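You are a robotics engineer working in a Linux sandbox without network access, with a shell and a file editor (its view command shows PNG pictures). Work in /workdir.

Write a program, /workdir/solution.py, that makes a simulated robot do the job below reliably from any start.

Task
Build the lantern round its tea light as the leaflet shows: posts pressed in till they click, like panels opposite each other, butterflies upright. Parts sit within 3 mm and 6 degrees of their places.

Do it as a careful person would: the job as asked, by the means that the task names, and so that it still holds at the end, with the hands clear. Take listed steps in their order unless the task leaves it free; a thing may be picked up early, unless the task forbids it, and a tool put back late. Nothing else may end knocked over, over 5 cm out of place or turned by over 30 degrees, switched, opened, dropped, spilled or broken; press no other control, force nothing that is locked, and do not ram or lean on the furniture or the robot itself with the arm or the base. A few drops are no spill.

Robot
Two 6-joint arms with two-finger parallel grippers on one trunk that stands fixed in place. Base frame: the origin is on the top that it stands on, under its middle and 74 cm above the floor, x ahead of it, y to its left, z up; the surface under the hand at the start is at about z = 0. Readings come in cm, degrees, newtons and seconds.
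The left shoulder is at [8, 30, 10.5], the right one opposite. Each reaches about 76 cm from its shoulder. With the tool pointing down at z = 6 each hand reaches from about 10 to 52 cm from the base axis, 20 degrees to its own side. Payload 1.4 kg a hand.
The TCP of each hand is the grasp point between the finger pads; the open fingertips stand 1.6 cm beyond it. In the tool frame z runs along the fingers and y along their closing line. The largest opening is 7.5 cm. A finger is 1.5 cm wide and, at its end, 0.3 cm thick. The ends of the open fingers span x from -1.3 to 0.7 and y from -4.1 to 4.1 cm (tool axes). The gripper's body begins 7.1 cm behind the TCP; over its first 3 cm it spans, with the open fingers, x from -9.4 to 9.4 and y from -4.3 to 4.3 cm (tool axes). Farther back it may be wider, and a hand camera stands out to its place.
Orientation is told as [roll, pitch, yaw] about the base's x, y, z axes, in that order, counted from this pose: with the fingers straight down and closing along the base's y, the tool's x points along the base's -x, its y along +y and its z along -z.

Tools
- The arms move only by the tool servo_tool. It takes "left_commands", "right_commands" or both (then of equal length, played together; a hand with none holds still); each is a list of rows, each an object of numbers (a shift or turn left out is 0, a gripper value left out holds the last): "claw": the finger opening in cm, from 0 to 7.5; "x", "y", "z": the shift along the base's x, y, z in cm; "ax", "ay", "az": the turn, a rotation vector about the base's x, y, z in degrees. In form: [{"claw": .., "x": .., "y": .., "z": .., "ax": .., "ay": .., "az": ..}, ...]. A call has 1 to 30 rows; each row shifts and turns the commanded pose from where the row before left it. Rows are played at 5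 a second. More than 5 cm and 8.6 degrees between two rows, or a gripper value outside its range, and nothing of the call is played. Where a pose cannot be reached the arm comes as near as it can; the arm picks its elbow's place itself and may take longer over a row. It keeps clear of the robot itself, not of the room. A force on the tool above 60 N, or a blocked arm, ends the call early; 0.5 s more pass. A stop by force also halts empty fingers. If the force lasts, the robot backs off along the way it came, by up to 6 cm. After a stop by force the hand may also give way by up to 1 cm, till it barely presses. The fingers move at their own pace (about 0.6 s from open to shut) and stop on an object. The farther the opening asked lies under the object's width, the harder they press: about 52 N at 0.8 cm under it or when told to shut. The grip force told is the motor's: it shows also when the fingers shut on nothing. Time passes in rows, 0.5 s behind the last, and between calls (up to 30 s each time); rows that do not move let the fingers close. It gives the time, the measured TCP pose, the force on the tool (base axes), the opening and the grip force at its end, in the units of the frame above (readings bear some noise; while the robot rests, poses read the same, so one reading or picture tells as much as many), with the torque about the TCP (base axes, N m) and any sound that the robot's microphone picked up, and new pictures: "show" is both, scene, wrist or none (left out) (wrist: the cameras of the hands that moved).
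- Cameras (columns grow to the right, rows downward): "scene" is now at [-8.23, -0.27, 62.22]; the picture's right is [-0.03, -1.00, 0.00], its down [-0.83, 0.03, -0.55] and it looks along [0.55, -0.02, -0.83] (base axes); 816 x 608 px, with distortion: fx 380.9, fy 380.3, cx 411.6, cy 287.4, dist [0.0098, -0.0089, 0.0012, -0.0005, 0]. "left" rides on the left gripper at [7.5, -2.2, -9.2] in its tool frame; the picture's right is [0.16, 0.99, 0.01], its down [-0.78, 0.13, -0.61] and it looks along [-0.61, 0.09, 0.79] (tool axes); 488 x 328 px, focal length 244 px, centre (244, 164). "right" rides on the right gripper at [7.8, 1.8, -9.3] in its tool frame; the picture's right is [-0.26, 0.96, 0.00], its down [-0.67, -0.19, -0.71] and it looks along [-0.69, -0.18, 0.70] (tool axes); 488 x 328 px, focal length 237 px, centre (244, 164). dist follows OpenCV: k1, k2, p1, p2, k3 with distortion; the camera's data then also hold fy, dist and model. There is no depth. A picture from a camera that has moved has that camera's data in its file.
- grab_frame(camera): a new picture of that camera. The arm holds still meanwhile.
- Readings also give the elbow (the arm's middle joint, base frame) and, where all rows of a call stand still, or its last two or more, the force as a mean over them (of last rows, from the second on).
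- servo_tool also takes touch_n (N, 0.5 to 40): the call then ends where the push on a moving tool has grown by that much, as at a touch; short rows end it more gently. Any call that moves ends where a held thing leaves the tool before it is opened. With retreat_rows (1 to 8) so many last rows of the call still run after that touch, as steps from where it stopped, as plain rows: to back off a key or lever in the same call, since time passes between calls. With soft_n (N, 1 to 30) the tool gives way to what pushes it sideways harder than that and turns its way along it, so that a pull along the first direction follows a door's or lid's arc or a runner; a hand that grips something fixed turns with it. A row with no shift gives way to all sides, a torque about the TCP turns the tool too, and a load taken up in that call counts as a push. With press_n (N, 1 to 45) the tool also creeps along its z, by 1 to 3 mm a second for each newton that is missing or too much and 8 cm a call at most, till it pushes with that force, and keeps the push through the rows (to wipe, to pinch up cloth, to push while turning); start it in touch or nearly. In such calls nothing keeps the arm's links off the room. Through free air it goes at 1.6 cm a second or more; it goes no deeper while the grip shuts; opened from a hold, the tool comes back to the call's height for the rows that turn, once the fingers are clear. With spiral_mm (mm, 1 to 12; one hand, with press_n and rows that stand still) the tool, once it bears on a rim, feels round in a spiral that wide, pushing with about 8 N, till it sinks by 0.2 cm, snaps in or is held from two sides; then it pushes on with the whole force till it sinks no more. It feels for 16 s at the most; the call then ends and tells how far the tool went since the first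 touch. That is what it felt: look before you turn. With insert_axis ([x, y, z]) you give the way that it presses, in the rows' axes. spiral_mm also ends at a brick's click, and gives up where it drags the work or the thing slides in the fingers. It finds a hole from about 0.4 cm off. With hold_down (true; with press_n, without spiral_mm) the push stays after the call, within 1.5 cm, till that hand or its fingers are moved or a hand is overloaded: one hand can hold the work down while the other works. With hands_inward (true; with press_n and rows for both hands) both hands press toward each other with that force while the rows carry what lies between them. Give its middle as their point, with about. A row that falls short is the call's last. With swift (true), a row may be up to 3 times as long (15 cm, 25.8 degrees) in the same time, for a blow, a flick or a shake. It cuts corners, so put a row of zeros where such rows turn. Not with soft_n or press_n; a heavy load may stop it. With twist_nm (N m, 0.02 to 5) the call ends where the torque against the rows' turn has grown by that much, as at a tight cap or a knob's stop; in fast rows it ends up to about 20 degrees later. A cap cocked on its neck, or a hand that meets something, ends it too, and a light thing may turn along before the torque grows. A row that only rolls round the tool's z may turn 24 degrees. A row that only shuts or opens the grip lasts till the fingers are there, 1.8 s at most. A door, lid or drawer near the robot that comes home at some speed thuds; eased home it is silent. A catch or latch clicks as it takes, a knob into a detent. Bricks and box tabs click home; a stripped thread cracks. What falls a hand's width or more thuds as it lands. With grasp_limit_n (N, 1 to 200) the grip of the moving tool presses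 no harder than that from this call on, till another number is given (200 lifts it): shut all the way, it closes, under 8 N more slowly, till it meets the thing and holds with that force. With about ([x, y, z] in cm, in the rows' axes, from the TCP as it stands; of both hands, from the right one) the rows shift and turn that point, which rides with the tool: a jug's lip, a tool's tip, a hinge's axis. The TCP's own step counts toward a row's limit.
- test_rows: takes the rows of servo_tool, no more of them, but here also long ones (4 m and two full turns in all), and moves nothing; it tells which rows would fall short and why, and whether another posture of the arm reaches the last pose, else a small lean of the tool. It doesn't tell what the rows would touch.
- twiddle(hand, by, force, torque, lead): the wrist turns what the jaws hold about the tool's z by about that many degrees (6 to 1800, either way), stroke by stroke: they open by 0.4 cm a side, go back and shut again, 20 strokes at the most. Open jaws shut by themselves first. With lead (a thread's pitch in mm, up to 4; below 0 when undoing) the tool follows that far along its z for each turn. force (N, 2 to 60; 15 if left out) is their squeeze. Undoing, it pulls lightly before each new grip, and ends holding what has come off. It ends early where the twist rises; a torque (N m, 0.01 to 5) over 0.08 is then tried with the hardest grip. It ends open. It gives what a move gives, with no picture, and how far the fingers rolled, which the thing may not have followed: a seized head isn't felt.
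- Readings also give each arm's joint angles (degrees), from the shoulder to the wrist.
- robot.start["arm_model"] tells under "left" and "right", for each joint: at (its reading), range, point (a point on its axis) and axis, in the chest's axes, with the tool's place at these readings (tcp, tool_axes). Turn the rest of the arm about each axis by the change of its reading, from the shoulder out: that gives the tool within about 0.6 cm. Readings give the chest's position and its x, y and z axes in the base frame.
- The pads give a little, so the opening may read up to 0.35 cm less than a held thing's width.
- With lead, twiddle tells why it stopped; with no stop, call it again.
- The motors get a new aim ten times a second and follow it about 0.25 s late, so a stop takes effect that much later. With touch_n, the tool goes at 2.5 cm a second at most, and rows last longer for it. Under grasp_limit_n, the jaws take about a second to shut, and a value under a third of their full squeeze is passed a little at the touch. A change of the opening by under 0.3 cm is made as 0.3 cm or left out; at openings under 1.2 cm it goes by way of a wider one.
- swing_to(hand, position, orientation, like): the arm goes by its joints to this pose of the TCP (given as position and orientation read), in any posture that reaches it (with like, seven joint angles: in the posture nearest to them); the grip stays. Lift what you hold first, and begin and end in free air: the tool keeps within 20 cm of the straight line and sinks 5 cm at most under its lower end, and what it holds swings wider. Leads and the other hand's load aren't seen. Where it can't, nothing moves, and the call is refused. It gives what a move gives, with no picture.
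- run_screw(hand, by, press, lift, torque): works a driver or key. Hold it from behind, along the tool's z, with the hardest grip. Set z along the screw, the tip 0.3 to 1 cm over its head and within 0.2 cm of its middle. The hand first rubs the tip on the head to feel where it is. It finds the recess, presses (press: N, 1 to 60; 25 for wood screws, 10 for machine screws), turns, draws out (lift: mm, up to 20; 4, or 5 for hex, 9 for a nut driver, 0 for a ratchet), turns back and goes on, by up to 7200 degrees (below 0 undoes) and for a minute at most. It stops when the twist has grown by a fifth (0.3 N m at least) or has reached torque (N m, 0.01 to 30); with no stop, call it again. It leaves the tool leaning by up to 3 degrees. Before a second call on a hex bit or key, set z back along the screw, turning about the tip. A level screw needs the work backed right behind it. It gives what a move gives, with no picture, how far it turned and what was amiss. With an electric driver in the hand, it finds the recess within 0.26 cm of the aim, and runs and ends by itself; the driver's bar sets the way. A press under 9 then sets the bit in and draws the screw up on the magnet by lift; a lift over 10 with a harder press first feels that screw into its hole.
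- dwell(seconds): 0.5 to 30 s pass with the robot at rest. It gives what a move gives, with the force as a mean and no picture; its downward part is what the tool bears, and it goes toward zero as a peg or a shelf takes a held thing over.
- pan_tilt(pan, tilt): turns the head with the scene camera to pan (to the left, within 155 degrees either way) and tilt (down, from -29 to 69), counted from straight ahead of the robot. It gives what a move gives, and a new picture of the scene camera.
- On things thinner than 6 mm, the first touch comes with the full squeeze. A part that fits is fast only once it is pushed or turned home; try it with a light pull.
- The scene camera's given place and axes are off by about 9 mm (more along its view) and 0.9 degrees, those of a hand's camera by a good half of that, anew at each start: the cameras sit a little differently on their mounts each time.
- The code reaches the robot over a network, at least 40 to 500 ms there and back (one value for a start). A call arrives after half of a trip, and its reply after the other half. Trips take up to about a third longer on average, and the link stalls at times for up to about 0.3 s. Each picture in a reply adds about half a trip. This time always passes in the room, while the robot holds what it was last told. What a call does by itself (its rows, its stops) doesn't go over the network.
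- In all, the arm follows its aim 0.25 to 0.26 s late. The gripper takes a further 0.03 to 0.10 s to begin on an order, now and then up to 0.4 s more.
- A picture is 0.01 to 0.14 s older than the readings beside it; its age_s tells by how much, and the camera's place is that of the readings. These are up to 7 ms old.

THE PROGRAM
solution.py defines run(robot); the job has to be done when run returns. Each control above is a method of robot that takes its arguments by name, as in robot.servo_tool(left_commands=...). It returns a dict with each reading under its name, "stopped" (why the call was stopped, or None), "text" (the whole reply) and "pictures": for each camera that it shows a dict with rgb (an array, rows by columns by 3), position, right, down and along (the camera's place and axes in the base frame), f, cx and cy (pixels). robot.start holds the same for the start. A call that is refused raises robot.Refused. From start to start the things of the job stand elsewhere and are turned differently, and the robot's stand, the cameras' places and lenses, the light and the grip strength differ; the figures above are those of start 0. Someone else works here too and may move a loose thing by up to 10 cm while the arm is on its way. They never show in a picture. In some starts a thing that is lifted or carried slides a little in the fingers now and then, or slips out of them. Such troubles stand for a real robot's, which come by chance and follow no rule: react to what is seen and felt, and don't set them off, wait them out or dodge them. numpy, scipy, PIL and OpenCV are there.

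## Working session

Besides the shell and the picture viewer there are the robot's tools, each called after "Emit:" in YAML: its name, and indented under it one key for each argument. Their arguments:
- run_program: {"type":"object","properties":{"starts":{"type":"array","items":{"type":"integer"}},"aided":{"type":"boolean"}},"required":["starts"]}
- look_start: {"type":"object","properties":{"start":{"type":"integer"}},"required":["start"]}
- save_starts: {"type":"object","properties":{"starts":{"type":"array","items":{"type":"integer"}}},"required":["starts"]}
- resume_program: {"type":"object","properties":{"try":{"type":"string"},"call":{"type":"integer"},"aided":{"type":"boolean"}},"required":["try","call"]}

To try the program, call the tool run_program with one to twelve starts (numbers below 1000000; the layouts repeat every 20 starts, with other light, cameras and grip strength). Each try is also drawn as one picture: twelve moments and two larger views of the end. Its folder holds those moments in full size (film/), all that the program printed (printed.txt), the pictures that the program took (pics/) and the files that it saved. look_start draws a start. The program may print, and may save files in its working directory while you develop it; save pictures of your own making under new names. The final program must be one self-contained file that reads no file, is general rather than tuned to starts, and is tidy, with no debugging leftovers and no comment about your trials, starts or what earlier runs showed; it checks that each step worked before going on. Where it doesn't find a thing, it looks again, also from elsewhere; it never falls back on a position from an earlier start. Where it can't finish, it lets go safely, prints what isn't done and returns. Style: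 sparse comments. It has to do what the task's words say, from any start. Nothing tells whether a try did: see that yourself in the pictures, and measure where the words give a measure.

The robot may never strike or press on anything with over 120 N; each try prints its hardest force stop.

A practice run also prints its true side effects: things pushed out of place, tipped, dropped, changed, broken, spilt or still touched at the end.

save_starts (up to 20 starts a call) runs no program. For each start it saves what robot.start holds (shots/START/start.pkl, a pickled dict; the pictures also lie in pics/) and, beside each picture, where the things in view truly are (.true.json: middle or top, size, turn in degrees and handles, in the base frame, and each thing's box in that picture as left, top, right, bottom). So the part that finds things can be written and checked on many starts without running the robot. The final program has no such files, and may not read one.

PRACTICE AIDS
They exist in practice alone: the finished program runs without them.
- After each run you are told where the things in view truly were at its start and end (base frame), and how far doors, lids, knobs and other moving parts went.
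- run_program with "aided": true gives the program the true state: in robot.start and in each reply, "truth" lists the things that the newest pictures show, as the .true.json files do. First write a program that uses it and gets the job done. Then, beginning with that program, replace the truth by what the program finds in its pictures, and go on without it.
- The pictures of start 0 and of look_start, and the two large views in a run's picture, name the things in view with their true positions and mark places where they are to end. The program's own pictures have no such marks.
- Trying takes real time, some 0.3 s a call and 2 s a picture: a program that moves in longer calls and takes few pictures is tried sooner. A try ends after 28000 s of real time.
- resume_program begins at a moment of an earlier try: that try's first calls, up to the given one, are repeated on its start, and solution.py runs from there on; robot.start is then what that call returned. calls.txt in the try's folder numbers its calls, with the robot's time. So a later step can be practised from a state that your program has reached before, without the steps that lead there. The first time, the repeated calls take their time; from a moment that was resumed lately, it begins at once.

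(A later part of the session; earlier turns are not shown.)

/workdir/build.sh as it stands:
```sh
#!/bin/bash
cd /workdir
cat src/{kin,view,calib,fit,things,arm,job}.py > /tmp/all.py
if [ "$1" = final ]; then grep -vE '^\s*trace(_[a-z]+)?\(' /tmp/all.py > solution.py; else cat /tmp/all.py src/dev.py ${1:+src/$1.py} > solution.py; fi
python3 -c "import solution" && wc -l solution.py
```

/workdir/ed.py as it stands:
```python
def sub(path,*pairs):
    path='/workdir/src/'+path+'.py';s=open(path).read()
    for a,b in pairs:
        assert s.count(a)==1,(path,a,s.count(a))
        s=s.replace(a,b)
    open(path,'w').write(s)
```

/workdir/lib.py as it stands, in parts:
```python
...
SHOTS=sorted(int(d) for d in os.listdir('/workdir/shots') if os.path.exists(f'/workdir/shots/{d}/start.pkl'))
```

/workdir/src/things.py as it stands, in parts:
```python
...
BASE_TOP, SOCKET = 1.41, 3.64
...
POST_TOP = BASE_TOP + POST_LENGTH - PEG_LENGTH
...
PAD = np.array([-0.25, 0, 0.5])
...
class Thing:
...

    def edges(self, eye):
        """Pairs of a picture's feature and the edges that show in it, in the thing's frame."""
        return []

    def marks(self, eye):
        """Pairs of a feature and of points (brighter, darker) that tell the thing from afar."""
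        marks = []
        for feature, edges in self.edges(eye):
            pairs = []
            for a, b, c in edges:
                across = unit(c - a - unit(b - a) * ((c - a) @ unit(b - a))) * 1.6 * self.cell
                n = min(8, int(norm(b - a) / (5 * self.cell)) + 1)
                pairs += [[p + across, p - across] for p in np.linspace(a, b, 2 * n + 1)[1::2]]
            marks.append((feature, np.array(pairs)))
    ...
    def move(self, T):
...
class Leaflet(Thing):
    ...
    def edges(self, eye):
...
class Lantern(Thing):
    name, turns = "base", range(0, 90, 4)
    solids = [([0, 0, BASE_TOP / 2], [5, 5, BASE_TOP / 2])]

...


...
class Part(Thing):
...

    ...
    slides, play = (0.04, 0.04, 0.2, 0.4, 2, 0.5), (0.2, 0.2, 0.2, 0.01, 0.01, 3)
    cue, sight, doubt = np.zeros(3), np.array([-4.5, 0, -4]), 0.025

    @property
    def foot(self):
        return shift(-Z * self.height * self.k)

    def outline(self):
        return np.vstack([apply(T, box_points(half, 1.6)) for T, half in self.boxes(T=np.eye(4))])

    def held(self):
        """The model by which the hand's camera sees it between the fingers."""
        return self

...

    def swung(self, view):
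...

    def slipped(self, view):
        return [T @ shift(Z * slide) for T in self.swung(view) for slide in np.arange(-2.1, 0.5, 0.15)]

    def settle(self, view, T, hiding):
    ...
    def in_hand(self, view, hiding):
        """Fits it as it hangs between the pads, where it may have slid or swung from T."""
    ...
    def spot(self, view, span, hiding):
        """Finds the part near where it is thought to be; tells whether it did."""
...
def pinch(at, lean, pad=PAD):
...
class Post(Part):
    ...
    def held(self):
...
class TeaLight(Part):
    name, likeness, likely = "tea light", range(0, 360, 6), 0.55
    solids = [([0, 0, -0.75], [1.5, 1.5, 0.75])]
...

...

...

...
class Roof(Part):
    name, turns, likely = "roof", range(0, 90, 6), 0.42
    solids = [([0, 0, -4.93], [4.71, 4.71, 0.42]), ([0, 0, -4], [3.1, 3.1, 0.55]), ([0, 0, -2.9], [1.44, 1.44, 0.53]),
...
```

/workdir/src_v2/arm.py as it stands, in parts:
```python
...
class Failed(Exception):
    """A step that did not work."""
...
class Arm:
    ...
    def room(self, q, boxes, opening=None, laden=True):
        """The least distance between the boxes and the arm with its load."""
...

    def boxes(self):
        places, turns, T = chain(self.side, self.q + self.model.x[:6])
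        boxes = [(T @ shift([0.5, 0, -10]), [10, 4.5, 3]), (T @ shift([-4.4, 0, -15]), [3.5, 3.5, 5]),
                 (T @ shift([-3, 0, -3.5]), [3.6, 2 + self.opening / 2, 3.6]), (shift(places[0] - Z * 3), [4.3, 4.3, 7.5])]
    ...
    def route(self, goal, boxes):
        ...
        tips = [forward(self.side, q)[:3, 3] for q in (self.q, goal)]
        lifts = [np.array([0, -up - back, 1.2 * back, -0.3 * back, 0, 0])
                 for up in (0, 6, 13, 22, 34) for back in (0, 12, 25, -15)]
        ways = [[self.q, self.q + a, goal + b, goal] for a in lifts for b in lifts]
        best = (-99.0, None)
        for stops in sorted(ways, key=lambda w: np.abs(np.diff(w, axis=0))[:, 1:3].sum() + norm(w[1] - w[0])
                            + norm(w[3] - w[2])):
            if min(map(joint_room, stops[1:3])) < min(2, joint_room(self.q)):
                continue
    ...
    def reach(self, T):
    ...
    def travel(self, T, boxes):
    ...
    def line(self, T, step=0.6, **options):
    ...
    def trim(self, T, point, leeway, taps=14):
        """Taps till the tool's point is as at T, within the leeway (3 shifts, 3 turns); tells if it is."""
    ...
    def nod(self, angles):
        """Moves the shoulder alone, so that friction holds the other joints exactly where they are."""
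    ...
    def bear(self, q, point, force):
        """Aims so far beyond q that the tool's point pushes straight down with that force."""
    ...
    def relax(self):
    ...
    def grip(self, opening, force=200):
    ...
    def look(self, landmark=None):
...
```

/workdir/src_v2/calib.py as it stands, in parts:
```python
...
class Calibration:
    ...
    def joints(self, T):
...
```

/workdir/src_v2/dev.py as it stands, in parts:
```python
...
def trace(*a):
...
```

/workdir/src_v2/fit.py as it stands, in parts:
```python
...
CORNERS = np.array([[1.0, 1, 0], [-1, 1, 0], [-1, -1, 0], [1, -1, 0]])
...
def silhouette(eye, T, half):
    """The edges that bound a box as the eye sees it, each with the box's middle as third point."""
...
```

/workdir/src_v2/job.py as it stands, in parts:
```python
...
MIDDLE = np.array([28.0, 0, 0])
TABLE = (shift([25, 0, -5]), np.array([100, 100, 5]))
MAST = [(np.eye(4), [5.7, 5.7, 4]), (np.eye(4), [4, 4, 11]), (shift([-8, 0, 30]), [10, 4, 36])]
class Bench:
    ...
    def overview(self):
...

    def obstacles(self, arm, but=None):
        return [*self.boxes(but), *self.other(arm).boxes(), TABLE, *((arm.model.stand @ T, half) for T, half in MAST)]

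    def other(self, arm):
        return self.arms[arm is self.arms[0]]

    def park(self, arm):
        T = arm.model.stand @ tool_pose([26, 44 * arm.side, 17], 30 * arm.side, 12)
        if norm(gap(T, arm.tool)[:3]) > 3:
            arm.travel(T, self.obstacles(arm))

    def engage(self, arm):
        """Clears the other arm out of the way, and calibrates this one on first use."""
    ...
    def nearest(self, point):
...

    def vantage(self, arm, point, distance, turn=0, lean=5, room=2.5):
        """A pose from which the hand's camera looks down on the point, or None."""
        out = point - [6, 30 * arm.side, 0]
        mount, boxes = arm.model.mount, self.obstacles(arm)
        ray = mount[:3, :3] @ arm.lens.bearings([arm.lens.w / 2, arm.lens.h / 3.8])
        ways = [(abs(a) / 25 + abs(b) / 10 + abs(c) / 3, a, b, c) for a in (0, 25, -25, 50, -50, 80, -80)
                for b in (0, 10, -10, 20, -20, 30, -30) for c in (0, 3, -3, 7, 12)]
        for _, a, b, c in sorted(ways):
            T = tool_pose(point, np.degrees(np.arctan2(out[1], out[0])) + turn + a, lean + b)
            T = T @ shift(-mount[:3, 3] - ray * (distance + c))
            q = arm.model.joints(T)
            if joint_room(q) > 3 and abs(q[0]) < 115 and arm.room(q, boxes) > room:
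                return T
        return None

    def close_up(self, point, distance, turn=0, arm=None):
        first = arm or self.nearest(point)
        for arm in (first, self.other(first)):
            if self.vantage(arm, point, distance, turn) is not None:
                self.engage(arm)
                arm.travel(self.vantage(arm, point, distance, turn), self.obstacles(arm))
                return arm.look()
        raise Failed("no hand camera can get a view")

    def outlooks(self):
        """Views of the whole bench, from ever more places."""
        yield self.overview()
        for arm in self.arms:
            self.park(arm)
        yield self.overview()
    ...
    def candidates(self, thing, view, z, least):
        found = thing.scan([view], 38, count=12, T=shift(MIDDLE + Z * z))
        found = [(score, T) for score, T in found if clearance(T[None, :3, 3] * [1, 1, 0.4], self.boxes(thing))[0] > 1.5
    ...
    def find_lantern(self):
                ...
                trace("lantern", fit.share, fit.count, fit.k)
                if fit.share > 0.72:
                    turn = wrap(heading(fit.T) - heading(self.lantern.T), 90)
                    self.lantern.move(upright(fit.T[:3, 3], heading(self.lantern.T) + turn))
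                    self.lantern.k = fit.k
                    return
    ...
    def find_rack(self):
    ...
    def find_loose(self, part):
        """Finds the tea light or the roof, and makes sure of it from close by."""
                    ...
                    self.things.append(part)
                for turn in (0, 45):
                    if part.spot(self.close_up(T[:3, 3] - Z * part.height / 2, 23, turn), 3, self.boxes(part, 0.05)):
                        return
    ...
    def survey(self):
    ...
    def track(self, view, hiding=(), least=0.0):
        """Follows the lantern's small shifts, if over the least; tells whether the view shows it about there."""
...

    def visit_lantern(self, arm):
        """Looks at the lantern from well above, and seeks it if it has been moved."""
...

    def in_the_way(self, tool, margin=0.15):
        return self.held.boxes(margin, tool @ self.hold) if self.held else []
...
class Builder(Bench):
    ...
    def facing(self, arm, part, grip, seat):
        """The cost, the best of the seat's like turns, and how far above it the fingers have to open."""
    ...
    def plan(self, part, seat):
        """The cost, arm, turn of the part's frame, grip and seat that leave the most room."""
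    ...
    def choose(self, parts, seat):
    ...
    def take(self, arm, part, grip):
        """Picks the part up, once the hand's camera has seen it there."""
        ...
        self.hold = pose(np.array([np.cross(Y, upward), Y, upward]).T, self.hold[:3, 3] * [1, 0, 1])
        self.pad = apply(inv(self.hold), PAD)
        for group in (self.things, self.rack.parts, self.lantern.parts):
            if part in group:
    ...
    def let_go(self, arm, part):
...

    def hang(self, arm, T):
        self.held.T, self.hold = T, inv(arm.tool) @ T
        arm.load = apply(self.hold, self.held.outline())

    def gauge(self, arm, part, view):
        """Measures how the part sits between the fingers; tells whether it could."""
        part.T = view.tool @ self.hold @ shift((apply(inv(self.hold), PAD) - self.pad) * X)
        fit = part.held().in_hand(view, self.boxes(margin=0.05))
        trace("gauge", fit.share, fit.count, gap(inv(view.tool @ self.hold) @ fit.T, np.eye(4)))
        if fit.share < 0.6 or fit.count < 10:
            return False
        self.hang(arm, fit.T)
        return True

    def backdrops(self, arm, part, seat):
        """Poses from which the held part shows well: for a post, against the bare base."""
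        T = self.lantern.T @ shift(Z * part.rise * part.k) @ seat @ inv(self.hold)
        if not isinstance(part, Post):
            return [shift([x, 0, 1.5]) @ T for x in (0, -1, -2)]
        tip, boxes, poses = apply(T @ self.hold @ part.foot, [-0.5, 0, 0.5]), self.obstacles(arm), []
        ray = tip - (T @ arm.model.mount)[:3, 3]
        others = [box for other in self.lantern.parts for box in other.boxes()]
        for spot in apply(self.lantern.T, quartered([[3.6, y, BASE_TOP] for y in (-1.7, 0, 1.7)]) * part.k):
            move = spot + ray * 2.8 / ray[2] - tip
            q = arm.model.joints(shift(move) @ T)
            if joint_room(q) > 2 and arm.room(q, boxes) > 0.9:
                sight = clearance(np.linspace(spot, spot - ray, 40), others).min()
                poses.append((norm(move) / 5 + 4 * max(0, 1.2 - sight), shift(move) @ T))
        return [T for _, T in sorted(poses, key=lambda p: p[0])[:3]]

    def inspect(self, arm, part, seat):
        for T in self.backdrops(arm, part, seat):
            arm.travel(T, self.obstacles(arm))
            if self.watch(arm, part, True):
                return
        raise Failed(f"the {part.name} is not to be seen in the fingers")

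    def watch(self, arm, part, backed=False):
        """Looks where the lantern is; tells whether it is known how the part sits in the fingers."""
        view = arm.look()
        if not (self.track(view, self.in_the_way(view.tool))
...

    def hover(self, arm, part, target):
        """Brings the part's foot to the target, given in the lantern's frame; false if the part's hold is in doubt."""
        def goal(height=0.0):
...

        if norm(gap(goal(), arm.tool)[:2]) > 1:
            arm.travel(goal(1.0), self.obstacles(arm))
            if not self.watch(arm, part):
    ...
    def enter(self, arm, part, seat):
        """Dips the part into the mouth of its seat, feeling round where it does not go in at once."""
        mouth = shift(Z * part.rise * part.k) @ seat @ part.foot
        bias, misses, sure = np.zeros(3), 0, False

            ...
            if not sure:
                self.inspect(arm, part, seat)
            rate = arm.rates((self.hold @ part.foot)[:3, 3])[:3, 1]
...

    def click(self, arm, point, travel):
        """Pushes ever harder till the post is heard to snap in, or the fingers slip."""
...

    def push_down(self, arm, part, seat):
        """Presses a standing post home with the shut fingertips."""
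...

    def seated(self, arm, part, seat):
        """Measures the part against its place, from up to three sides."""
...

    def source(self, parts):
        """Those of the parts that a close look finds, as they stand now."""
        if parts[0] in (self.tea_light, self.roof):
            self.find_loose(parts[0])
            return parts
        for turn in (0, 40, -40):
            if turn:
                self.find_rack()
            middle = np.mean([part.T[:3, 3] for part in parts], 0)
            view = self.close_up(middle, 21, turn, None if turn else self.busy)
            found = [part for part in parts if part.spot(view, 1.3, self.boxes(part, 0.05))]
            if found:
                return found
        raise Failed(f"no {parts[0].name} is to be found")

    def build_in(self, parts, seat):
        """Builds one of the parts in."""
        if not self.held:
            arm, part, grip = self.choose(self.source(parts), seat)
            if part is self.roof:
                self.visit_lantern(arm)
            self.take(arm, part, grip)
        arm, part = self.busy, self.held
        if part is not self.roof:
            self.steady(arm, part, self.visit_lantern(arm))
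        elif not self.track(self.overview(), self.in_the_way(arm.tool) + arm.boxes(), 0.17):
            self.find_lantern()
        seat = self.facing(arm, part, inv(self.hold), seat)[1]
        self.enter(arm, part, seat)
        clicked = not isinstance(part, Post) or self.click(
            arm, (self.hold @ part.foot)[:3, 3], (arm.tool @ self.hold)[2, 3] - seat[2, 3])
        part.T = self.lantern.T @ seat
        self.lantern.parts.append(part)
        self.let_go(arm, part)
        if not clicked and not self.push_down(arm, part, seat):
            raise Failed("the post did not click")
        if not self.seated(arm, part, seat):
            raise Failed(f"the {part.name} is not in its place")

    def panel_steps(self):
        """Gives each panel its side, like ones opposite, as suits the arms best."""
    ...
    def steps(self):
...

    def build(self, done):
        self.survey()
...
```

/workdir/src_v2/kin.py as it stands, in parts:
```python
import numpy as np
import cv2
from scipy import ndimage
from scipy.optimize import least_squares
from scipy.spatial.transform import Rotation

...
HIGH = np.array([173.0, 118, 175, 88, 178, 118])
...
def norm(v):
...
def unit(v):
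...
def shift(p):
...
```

View /workdir/v/a.png

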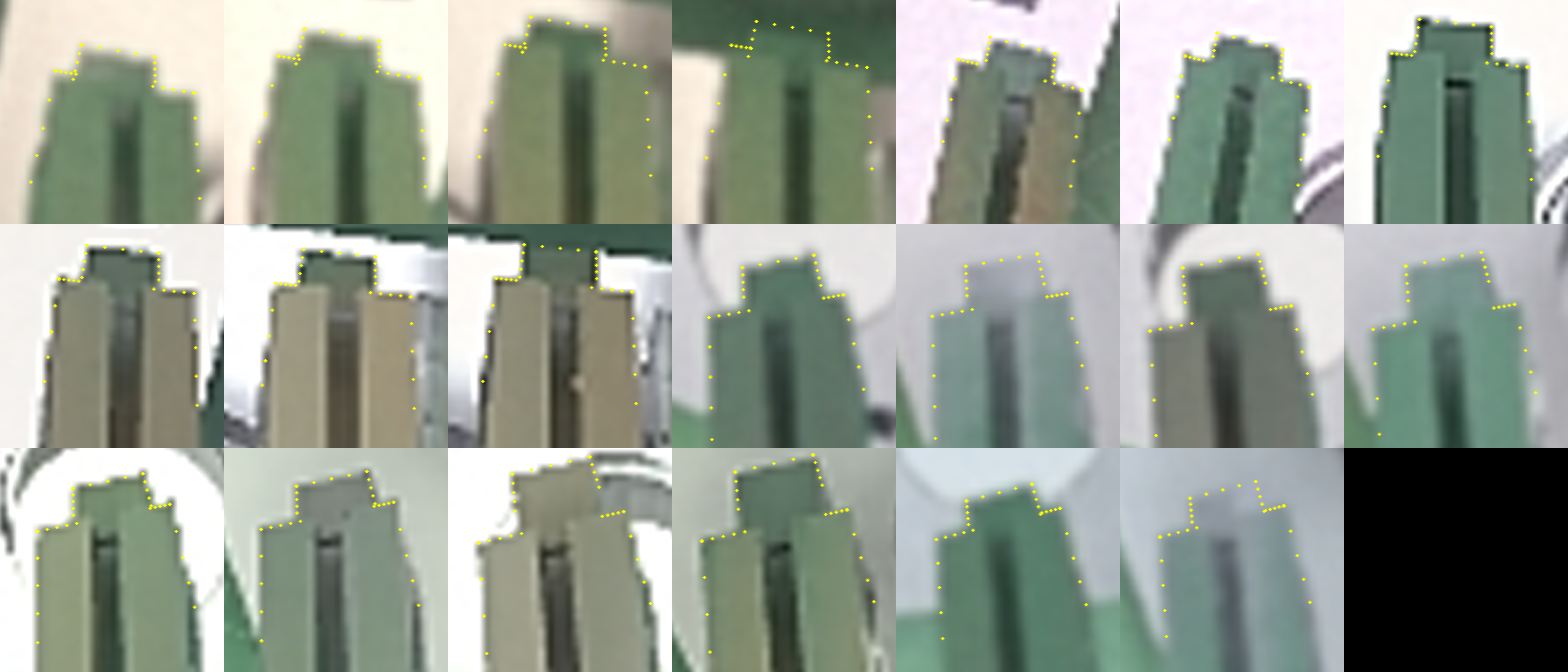

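```bash
cd /workdir && python3 - <<'E'
from ed import sub
sub('things',
("    cue, sight, doubt = np.zeros(3), np.array([-4.5, 0, -4]), 0.025\n","    cue, window, doubt = np.zeros(3), None, 0.025\n"),
('''        return [T @ shift(Z * slide) for T in self.swung(view) for slide in np.arange(-2.1, 0.5, 0.15)]
''','''        return [T @ shift([slant * slide, 0, slide]) for T in self.swung(view)
                for slide in np.arange(-2.1, 0.5, 0.15) for slant in (-0.25, 0, 0.25)]
'''),
('name, turns = "base", range(0, 90, 4)','name, turns = "base", range(-44, 46, 4)'),
('name, likeness, likely = "tea light", range(0, 360, 6), 0.55','name, likeness, likely, window = "tea light", range(0, 360, 6), 0.55, (0.5, 0.26)'),
('name, turns, likely = "roof", range(0, 90, 6), 0.42','name, turns, likely, window = "roof", range(0, 90, 6), 0.42, (0.15, 0.3)'),
('''    def edges(self, eye):
        return [("wood", silhouette(eye, shift(self.solids[0][0]), self.solids[0][1]))]

    def marks(self, eye):
        dyed = [[[x, y, 8.8], [4.56, y + x / 4, 1.2]] for y in self.ROWS for x in (-5.1, -3.2, -1.4, 0.5)]
        tops = [[[4.56, y, 9.96], [4.56 + x, y, 9.96]] for y in self.ROWS for x in (-1.2, 1.2)]
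        return super().marks(eye) + [("dyed", np.array(dyed)), ("blue", np.array(tops))]
''','''    def edges(self, eye):
        return [("wood", silhouette(eye, shift(self.solids[0][0]), self.solids[0][1]))]

    def rows(self, kind):
        if not self.parts:
            return self.ROWS
        return [(inv(self.T) @ part.T)[1, 3] / self.k for part in self.parts if isinstance(part, kind)]

    def marks(self, eye):
        dyed = [[[x, y, 8.8], [4.56, y + x / 4, 1.2]] for y in self.rows(Panel) for x in (-5.1, -3.2, -1.4, 0.5)]
        tops = [[[4.56, y, 9.96], [4.56 + x, y, 9.96]] for y in self.rows(Post) for x in (-1.2, 1.2)]
        return super().marks(eye) + [(name, np.array(pairs)) for name, pairs in (("dyed", dyed), ("blue", tops)) if pairs]
'''))
sub('arm',
('''    def boxes(self):
        places, turns, T = chain(self.side, self.q + self.model.x[:6])
''','''    def boxes(self, parked=False):
        q = self.model.joints(self.parking) if parked else self.q
        places, turns, T = chain(self.side, q + self.model.x[:6])
'''),
('''    @property
    def slack(self):''','''    @property
    def parking(self):
        return self.model.stand @ tool_pose([26, 44 * self.side, 17], 30 * self.side, 12)

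    @property
    def clicked(self):
        return "snap" in self.heard or "click" in self.heard

    @property
    def slack(self):'''),
('''        lifts = [np.array([0, -up - back, 1.2 * back, -0.3 * back, 0, 0])
                 for up in (0, 6, 13, 22, 34) for back in (0, 12, 25, -15)]
        ways = [[self.q, self.q + a, goal + b, goal] for a in lifts for b in lifts]
''','''        lifts = [[0, -up - back, 1.2 * back, min(up, 18) * bool(len(self.load)) - 0.3 * back, 0, 0]
                 for up in (0, 6, 13, 22, 34) for back in (0, 12, 25, -15)]
        first, last = (np.minimum(q + np.array(lifts), np.maximum(q, HIGH - 2.5)) for q in (self.q, goal))
        ways = [[self.q, a, b, goal] for a in first for b in last]
'''),
("< min(2, joint_room(self.q)):","< min(2, joint_room(self.q), joint_room(goal)):"),
)
s=open('/workdir/src/job.py').read()
def swap(a,b,new):
    global s
    i=s.index(a);j=s.index(b,i) if b else len(s)
    s=s[:i]+new+s[j:]
swap('    def obstacles(','    def other(','''    def obstacles(self, arm, but=None):
        other = self.other(arm)
        mast = [(arm.model.stand @ T, half) for T, half in MAST]
        return [*self.boxes(but), *other.boxes(parked=other is self.busy), *mast, TABLE]

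''')
swap('    def park(','    def engage(','''    def park(self, arm):
        if norm(gap(arm.parking, arm.tool)[:3]) > 3:
            arm.travel(arm.parking, self.obstacles(arm))

''')
swap('    def vantage(','    def outlooks(','''    def vantage(self, arm, point, distance, turn=0, lean=5, room=2.5):
        """A pose from which the hand's camera looks down on the point, past what the hand holds; or None."""
        out = point - [6, 30 * arm.side, 0]
        mount, boxes = arm.model.mount, self.obstacles(arm)
        window = self.held.window if self.held else (0.5, 0.26)
        if window:
            ray = mount[:3, :3] @ arm.lens.bearings(np.multiply(window, [arm.lens.w, arm.lens.h]))
        else:
            ray, lean = unit(apply(self.hold, self.held.cue) - mount[:3, 3]), np.degrees(np.arcsin(self.hold[2, 0]))
        ways = [(abs(a) / 25 + abs(b) / 10 + abs(c) / 3, a, b, c) for a in (0, 25, -25, 50, -50, 80, -80, 110, -110)
                for b in (0, 10, -10, 20, -20, 30, -30, -42) for c in (0, 3, -3, 7, 12)]
        for _, a, b, c in sorted(ways):
            T = tool_pose(point, np.degrees(np.arctan2(out[1], out[0])) + turn + a, lean + b)
            T = T @ shift(-mount[:3, 3] - ray * (distance + c))
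            q = arm.model.joints(T)
            if joint_room(q) > 3 and abs(q[0]) < 115 and arm.room(q, boxes) > room:
                return T
        return None

    def close_up(self, point, distance, turn=0, arm=None):
        first = arm or self.nearest(point)
        for arm in [first] if self.held else [first, self.other(first)]:
            if self.vantage(arm, point, distance, turn) is not None:
                self.engage(arm)
                arm.travel(self.vantage(arm, point, distance, turn), self.obstacles(arm))
                return arm.look()
        raise Failed("no hand camera can get a view")

''')
swap('                if fit.share > 0.72:','                    self.lantern.k = fit.k','''                if fit.share > 0.72:
                    self.lantern.move(fit.T)
''')
s=s.replace("T=shift(MIDDLE + Z * z))","T=upright(MIDDLE + Z * z, heading(thing.T)))")
swap('    def visit_lantern(','    def in_the_way(','')
s=s.replace('''        self.pad = apply(inv(self.hold), PAD)
''','''        self.grasp = self.hold
''')
swap('    def hang(','    def hover(','''    def hang(self, arm, T):
        self.held.T, self.hold = T, inv(arm.tool) @ T
        arm.load = apply(self.hold, self.held.outline())
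        if norm(arm.load - apply(self.grasp, self.held.outline())).max() > 0.25:
            self.grasp = self.hold

    def gauge(self, arm, part, view, afar=False):
        """Measures how the part sits between the fingers; tells whether that is known now."""
        part.T = view.tool @ self.grasp
        if isinstance(part, Post):
            slide = part.held().slide(view)
            trace("slide", slide)
            if abs(slide) > (0.15 if afar else 0.27):
                self.hang(arm, part.T @ shift(Z * slide))
            # Near the base the post mirrors it, and its tip does not stand out.
            if not afar:
                return abs(slide) <= 0.27
        fit = part.held().in_hand(view, self.boxes(margin=0.05))
        trace("gauge", fit.share, fit.count, gap(inv(view.tool @ self.hold) @ fit.T, np.eye(4)))
        if fit.share < 0.6 or fit.count < 10:
            return False
        self.hang(arm, fit.T)
        return True

    def inspect(self, arm, part):
        """Looks from well above at the lantern, and at the held part against it."""
        for turn in (0, 0, 30, -30):
            view = self.close_up(apply(self.lantern.T, Z * 2.9), 30, turn, arm)
            if not self.track(view, self.in_the_way(view.tool)):
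                self.find_lantern()
            elif self.gauge(arm, part, view, afar=True):
                return
        raise Failed(f"the {part.name} is not to be seen in the fingers")

    def watch(self, arm, part):
        """Looks where the lantern is; tells whether it is known how the part sits in the fingers."""
        view = arm.look()
        if arm.opening < 0.3 * part.width:
            raise Failed(f"the {part.name} has slipped out")
        if not (self.track(view, self.in_the_way(view.tool))
                or self.track(self.overview(), self.in_the_way(view.tool, 0.3) + arm.boxes(), 0.17)):
            raise Failed("the lantern is no longer where it was")
        return self.gauge(arm, part, view)

''')
s=s.replace('''        if norm(gap(goal(), arm.tool)[:2]) > 1:
            arm.travel(goal(1.0), self.obstacles(arm))''','''        if norm(gap(goal(0.5), arm.tool)[:3]) > 1.5:
            arm.travel(goal(1.5), self.obstacles(arm))''')
s=s.replace("bias, misses, sure = np.zeros(3), 0, False","bias, misses, sure = np.zeros(3), 0, True").replace("self.inspect(arm, part, seat)","self.inspect(arm, part)")
swap('    def click(','    def push_down(','''    def click(self, arm, point, travel, most=54):
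        """Pushes ever harder till the part is heard to snap in, or the fingers slip."""
        q, level = arm.reach(shift(-Z * travel) @ arm.tool), apply(arm.tool, point)[2] - travel
        for force in range(6, most + 1, 6):
            if arm.clicked or apply(arm.tool, point)[2] < level - 0.4 - 0.02 * force or not arm.bear(q, point, force):
                break
        arm.relax()

''')
swap('    def push_down(','    def seated(','''    def push_down(self, arm, part, seat, most):
        """Presses a standing part home with the shut fingertips."""
        top, tip, boxes = part.T[:3, 3], np.array([0.45, 0, 1.6]), self.obstacles(arm, part)
        poses = [pinch([0, 0, 0], lean, tip) for lean in (4, 10, 18, 26, 34)]
        out = top - [6, 30 * arm.side, 0]
        for T in (upright(top + Z * 0.3, np.degrees(np.arctan2(out[1], out[0]))) @ T for T in poses):
            if joint_room(arm.model.joints(shift(Z * 1.5) @ T)) > 4 and arm.room(arm.model.joints(T), boxes, 0) > 0.5:
                arm.grip(0)
                arm.travel(shift(Z * 1.2) @ T, self.obstacles(arm))
                for _ in range(2):
                    arm.look()
                    arm.trim(T, tip, (0.05, 0.05, 0.12, 2, 2, 3))
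                arm.nod([1.2, 1.8, 2.3, 2.3])
                self.click(arm, tip, apply(arm.tool, tip)[2] - seat[2, 3], most)
                arm.line(shift(Z * 1.5) @ T)
                return

''')
swap('    def source(','    def panel_steps(','''    def source(self, parts):
        """Those of the parts that a close look finds, as they stand now."""
        loose = parts[0] in (self.tea_light, self.roof)
        for turn in (0, 0, 40, -40):
            if loose and parts[0] not in self.lantern.parts:
                self.find_loose(parts[0])
                return parts
            middle = np.mean([part.T[:3, 3] for part in parts], 0)
            view = self.close_up(middle, 21, turn, None if turn else self.busy)
            found = [part for part in parts if part.spot(view, 3 if loose else 1.3, self.boxes(part, 0.05))]
            if found:
                return found
            if not loose:
                self.find_rack()
            elif turn:
                self.lantern.parts.remove(parts[0])
        raise Failed(f"no {parts[0].name} is to be found")

    def put(self, arm, part, seat):
        """Brings the held part home and lets go; gives the seat, turned as the part is."""
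        self.inspect(arm, part)
        seat = self.facing(arm, part, inv(self.hold), seat)[1]
        self.enter(arm, part, seat)
        if isinstance(part, Post):
            self.click(arm, (self.hold @ part.foot)[:3, 3], (arm.tool @ self.hold)[2, 3] - seat[2, 3])
        self.placed, part.T = part, self.lantern.T @ seat
        self.lantern.parts.append(part)
        self.let_go(arm, part)
        return seat

    def finish(self, arm, part, seat):
        """Makes sure that the part is home; one that lies amiss is left to be taken again."""
        seated = self.seated(arm, part, seat)
        if isinstance(part, Post):
            if seated and not arm.clicked:
                self.push_down(arm, part, seat, 54)
                if not arm.clicked:
                    raise Failed("the post did not click")
            seated = arm.clicked
        if not seated:
            self.placed = None
            raise Failed(f"the {part.name} is not in its place")

    def back_off(self):
        arm, part = self.busy, self.held
        arm.relax()
        if part and arm.opening < 0.3 * part.width:
            self.held, arm.load, part.T = None, np.zeros((0, 3)), self.origin
            if isinstance(part, (Post, Panel)):
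                self.rack.parts.append(part)
        for _ in range(6):
            above = shift(Z * 2) @ arm.tool
            if arm.room(arm.q, [*self.boxes(), TABLE]) > 1.2 or joint_room(arm.model.joints(above)) < 1:
                break
            arm.line(above)

    def build_in(self, parts, seat):
        """Builds one of the parts in, and takes the work up again where something goes wrong."""
        self.placed = None
        for attempt in range(7):
            try:
                if attempt:
                    self.back_off()
                if not self.held and not self.placed:
                    amiss = [part for part in parts if part in self.lantern.parts]
                    self.take(*self.choose(self.source(amiss or parts), seat))
                if self.held:
                    seat = self.put(self.busy, self.held, seat)
                return self.finish(self.busy, self.placed, seat)
            except (Failed, self.robot.Refused) as trouble:
                trace("TROUBLE", trouble)
                reason = str(trouble)
        raise Failed(reason)

''')
swap('    def build(self','','''    def build(self, to_do):
        self.survey()
        for parts, seat in self.steps():
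            self.build_in(parts, seat)
            to_do.remove(parts[0].name)
            trace("DONE", parts[0].name, self.busy.reply["t"])

    def put_back(self, arm, part):
        """Sets the held part down where it came from."""
        arm.travel(shift(Z * part.lift) @ self.origin @ inv(self.hold), self.obstacles(arm))
        for height in (0.7, 0.5):
            arm.look()
            arm.trim(shift(Z * part.lift * height) @ self.origin @ inv(self.hold), Z, part.leeway)
        arm.line(self.origin @ inv(self.hold))
        part.T = self.origin
        self.things.append(part)
        self.let_go(arm, part)

    def leave(self):
        if self.busy:
            self.back_off()
            if self.held:
                self.put_back(self.busy, self.held)
            self.park(self.busy)


def run(robot):
    to_do = ["tea light"] + ["post"] * 4 + ["teal panel"] * 2 + ["purple panel"] * 2 + ["roof"]
    builder = None
    try:
        builder = Builder(robot)
        builder.build(to_do)
    except (Failed, robot.Refused) as trouble:
        print(f"Stopped: {trouble}. Not built in: {', '.join(to_do)}.")
    try:
        if builder:
            builder.leave()
    except (Failed, robot.Refused) as trouble:
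        print(f"The hands are not cleared away: {trouble}.")
    if not to_do:
        print("The lantern is built.")
''')
open('/workdir/src/job.py','w').write(s)
E
./build.sh; cat t26.py
```

```text
1829 solution.py
from lib import *
from multiprocessing import Pool
cv2.setNumThreads(1)
class Fake:
    def __init__(s,st): s.start=st
    def grab_frame(s,camera): return s.start
def setup(s):
    st=pickle.load(open(f'shots/{s}/start.pkl','rb'));b=Builder(Fake(st));T=json.load(open(f'shots/{s}/pics/000_scene.true.json'))['things']
    z0=T[0]['foot_top_z'][0];k=T[0]['size'][0]/10;b.lantern=Lantern(upright([*T[0]['centre'][:2],0],T[0]['yaw']),k);parts=[]
    for a in b.arms: a.model.x[14]=-z0;a.q=inverse(a.side,tool_pose([26, 44 * a.side, 17], 30 * a.side, 12))
    for t in T:
        if 'yaw' not in t: continue
        P=upright([*t['centre'][:2],t['foot_top_z'][1]-z0],t['yaw']);n=t['name']
        if n.endswith('post'): parts.append(Post(P,k))
        if n.endswith('panel'): parts.append(Panel(P,k,n.split()[0]))
        if n.endswith('light'): b.tea_light=TeaLight(P,k)
        if n=='lantern roof': b.roof=Roof(P,k)
        if n.endswith('rack'): b.rack=Rack(P@shift(-Z*2.2*k),k)
        if n.endswith('leaflet'): leaf=Leaflet(upright([*t['centre'][:2],0],t['yaw']+90)@shift([-t['size'][1]/2,0,0]))
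    b.rack.parts=parts;b.things=[b.lantern,b.rack,b.tea_light,b.roof,leaf]
    return b,k
def f(p): return '---' if len(p)==1 else f"{p[1].hand[0]}{p[0]:.1f}/{np.degrees(np.arcsin(p[3][0,2])):.0f}"
def g(b,q,p): return f(p)+('' if len(p)==1 else f"/{-apply(p[3],PAD)[2]:.0f}/{b.facing(p[1],q,p[3],p[4])[2]}")
def one(s):
    b,k=setup(s);parts=b.rack.parts;tea,roof=b.tea_light,b.roof;o=f'{s:2d}';t0=time.time()
    def put(part,p):
        for g in (b.things,b.rack.parts):
            if part in g: g.remove(part)
        part.T=b.lantern.T@p[4];b.lantern.parts.append(part);b.busy=p[1]
    b.busy=b.arms[1];p=b.plan(tea,shift(Z*2.91*k));o+=' tea '+f(p)+''.join('-' if b.vantage(a,tea.T[:3,3],23) is None else '+' for a in b.arms)
    if len(p)>1: put(tea,p)
    seats=sorted([shift((c*SOCKET+Z*POST_TOP)*k) for c in CORNERS],key=lambda T:-norm((b.lantern.T@T)[:2,3]-[6,30]));o+=' posts';b.busy=b.arms[0]
    for seat in seats:
        p,part=min(((b.plan(q,seat),q) for q in parts if q.name=='post'),key=lambda x:x[0][0]);o+=f(p)[0];put(part,p)
    pan=sorted(parts,key=lambda p:p.T[0,3]);b.busy=b.arms[0]
    for yaw in (0,180,90,270): o+=' |'+' '.join(g(b,q,b.plan(q,upright([0,0,0],yaw)@shift(np.array([0,SOCKET,9.66])*k))) for q in (pan[0],pan[3]))
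    b.busy=b.arms[1]
    return o+' roof '+f(b.plan(roof,shift(Z*14.75*k)))
if __name__=='__main__':
    for o in Pool(2).imap(one,[int(a) for a in sys.argv[1:]] or [s for s in SHOTS if s<20]): print(o)
```

```bash
cd /workdir && cat > t31.py <<'E'
from t26 import *
def one(s):
    b,k=setup(s);o=f'{s:2d} ';b.busy=b.arms[1];b.arms[1].q=b.arms[1].model.joints(b.vantage(b.arms[1],b.lantern.T[:3,3],27))
    def d(a,T):
        if T is None: return '-'
        return '%s(%.0f,%.0f)'%(a.hand[0],np.degrees(np.arccos(-T[2,2])),(T@a.model.mount)[2,3])
    for P in (b.tea_light,b.roof,b.rack.parts[0]): o+=P.name[:3]+' '+' '.join(d(a,b.vantage(a,P.T[:3,3],23)) for a in b.arms)+' '
    post=[p for p in b.rack.parts if p.name=='post'][0];pan=[p for p in b.rack.parts if p.name!='post'][0]
    for part,seat in [(post,shift((CORNERS[0]*SOCKET+Z*POST_TOP)*k)),(pan,shift(np.array([0,SOCKET,9.66])*k)),(b.roof,shift(Z*14.75*k))]:
        p=b.plan(part,seat);a=p[1];b.busy=a;b.other(a).q=b.other(a).model.joints(b.other(a).parking);b.held=part;b.hold=inv(p[3]);a.load=apply(b.hold,part.outline())
        b.lantern.parts=[Post(b.lantern.T@shift((c*SOCKET+Z*POST_TOP)*k),k) for c in CORNERS]
        o+=' | '+d(a,b.vantage(a,apply(b.lantern.T,Z*2.9),30))+'%.0f'%np.degrees(np.arcsin(p[3][0,2]));b.held=None;a.load=np.zeros((0,3))
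    return o
for o in Pool(2).imap(one,[s for s in SHOTS if s<20]): print(o)
E
time python3 t31.py
```

```text
 0 tea l(15,19) r(5,22) roo l(35,21) r(5,26) tea l(15,26) r(25,23)  | r(15,28)15 | l(22,29)22 | r(5,24)10
 1 tea l(25,18) r(5,22) roo l(35,23) r(5,27) tea l(5,27) r(15,25)  | l(15,28)15 | r(16,29)16 | -10
 2 tea l(25,19) r(5,24) roo l(35,20) r(5,25) tea l(15,28) r(35,23)  | l(15,28)15 | r(29,27)29 | r(5,23)10
 3 tea l(35,18) r(5,23) roo l(35,20) r(5,27) tea l(15,26) r(25,25)  | l(15,28)15 | l(22,28)22 | r(5,24)10
 4 tea l(15,21) r(5,24) roo l(25,22) r(5,25) tea l(5,27) r(35,23)  | l(15,26)5 | l(16,29)16 | r(15,24)10
 5 tea l(35,14) - roo l(35,19) r(5,25) tea l(5,26) r(25,26)  | r(15,27)15 | r(16,27)16 | r(5,25)10
 6 tea l(15,21) r(5,22) roo l(25,22) r(5,26) tea l(5,27) r(25,24)  | r(15,28)15 | l(16,29)16 | r(5,21)10
 7 tea l(25,19) r(5,24) roo l(35,19) r(5,25) tea l(5,26) r(25,27)  | r(15,28)15 | r(16,30)16 | r(15,24)10
 8 tea l(35,21) - roo - r(5,27) tea l(15,26) r(15,24)  | r(15,28)15 | r(16,29)16 | r(25,19)10
 9 tea l(35,17) r(5,22) roo l(35,21) r(5,26) tea l(15,29) r(25,24)  | r(22,26)22 | l(22,27)22 | r(15,23)10
10 tea l(25,19) r(5,23) roo l(35,21) r(5,28) tea l(5,27) r(35,22)  | l(15,28)15 | l(16,27)16 | r(15,22)10
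11 tea l(35,18) r(5,24) roo l(35,24) r(5,25) tea l(15,26) r(25,27)  | r(15,27)15 | r(22,24)22 | r(5,25)10
12 tea l(25,18) r(5,23) roo l(35,25) r(5,24) tea l(5,27) r(25,25)  | r(15,27)15 | r(16,29)16 | r(5,23)10
13 tea l(25,18) r(5,23) roo l(35,19) r(15,25) tea l(15,25) r(35,22)  | l(15,28)15 | l(16,27)16 | r(5,22)10
14 tea l(25,18) r(5,23) roo l(25,25) r(5,25) tea l(5,27) r(15,27)  | r(15,27)15 | r(16,29)16 | r(5,21)10
15 tea l(25,18) r(5,22) roo l(35,22) r(5,24) tea l(5,27) r(15,27)  | r(22,26)22 | r(16,29)16 | r(5,22)10
16 tea l(25,19) r(5,22) roo l(35,19) r(5,26) tea l(5,27) r(25,24)  | l(15,27)15 | r(22,27)22 | r(5,23)10
17 tea l(35,16) r(5,24) roo l(25,23) r(5,28) tea l(15,26) r(35,23)  | r(30,24)30 | l(22,28)22 | r(5,26)10
19 tea l(25,17) r(5,21) roo l(25,23) r(5,27) tea l(5,26) r(25,25)  | r(22,26)22 | r(22,28)22 | r(5,23)10
real	0m17.666s
user	0m32.844s
sys	0m0.207s
```

```bash
cd /workdir && cat >> ed.py <<'E'

def swap(path,a,b,new):
    path='/workdir/src/'+path+'.py';s=open(path).read()
    i=s.index(a);j=s.index(b,i) if b else len(s)
    open(path,'w').write(s[:i]+new+s[j:])
E
python3 - <<'E'
from ed import *
sub('things',("cue, window, doubt = np.zeros(3), None, 0.025","cue, windows, doubt = np.zeros(3), (), 0.025"),
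('likely, window = "tea light", range(0, 360, 6), 0.55, (0.5, 0.26)','likely, windows = "tea light", range(0, 360, 6), 0.55, (0.5,)'),
('likely, window = "roof", range(0, 90, 6), 0.42, (0.15, 0.3)','likely, windows = "roof", range(0, 90, 6), 0.42, (0.15, 0.85)'))
swap('job','        window = self.held.window','    def close_up(','''        rays = [mount[:3, :3] @ arm.lens.bearings([arm.lens.w * share, arm.lens.h / 3.8])
                for share in (self.held.windows if self.held else (0.5,))]
        if not rays:
            rays, lean = [unit(apply(self.hold, self.held.cue) - mount[:3, 3])], np.degrees(np.arcsin(self.hold[2, 0]))
        ways = [(abs(a) / 25 + abs(b) / 10 + abs(c) / 3, a, b, c) for a in (0, 25, -25, 50, -50, 80, -80, 110, -110)
                for b in (0, 10, -10, 20, -20, 30, -30, -42) for c in (0, 3, -3, 7, 12)]
        best = (1.0, None)
        for (_, a, b, c), ray in product(sorted(ways), rays):
            T = tool_pose(point, np.degrees(np.arctan2(out[1], out[0])) + turn + a, lean + b)
            T = T @ shift(-mount[:3, 3] - ray * (distance + c))
            q = arm.model.joints(T)
            if joint_room(q) > 3 and abs(q[0]) < 115:
                best = max(best, (arm.room(q, boxes), T), key=lambda b: b[0])
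                if best[0] > room:
                    break
        return best[1]

''')
sub('kin',("import numpy as np\nimport cv2\nfrom scipy import ndimage\nfrom scipy.optimize import least_squares\n","from itertools import product\n\nimport cv2\nimport numpy as np\n"))
sub('job',('''                for turn in (0, 45):
                    if part.spot(''','''                for turn in (0, 45) * any(self.vantage(arm, T[:3, 3], 23) is not None for arm in self.arms):
                    if part.spot('''))
E
grep -n "ndimage\|least_squares" src/{kin,view,calib,fit,things,arm,job}.py; time python3 t31.py | grep -- '-\|^ 1\|^ 5\|^ 8'
```

```text
 1 tea l(25,18) r(5,22) roo l(35,23) r(5,27) tea l(5,27) r(15,24)  | l(15,28)15 | r(16,29)16 | r(5,23)10
 5 tea l(35,14) r(25,23) roo l(35,19) r(5,25) tea l(5,26) r(25,26)  | r(15,27)15 | r(16,27)16 | r(5,24)10
 8 tea l(35,20) r(15,22) roo - r(5,27) tea l(15,26) r(15,27)  | r(15,28)15 | r(16,29)16 | r(5,23)10
real	0m16.196s
user	0m30.076s
sys	0m0.268s
```

```bash
cd /workdir && ./build.sh
```

```text
1831 solution.py
```

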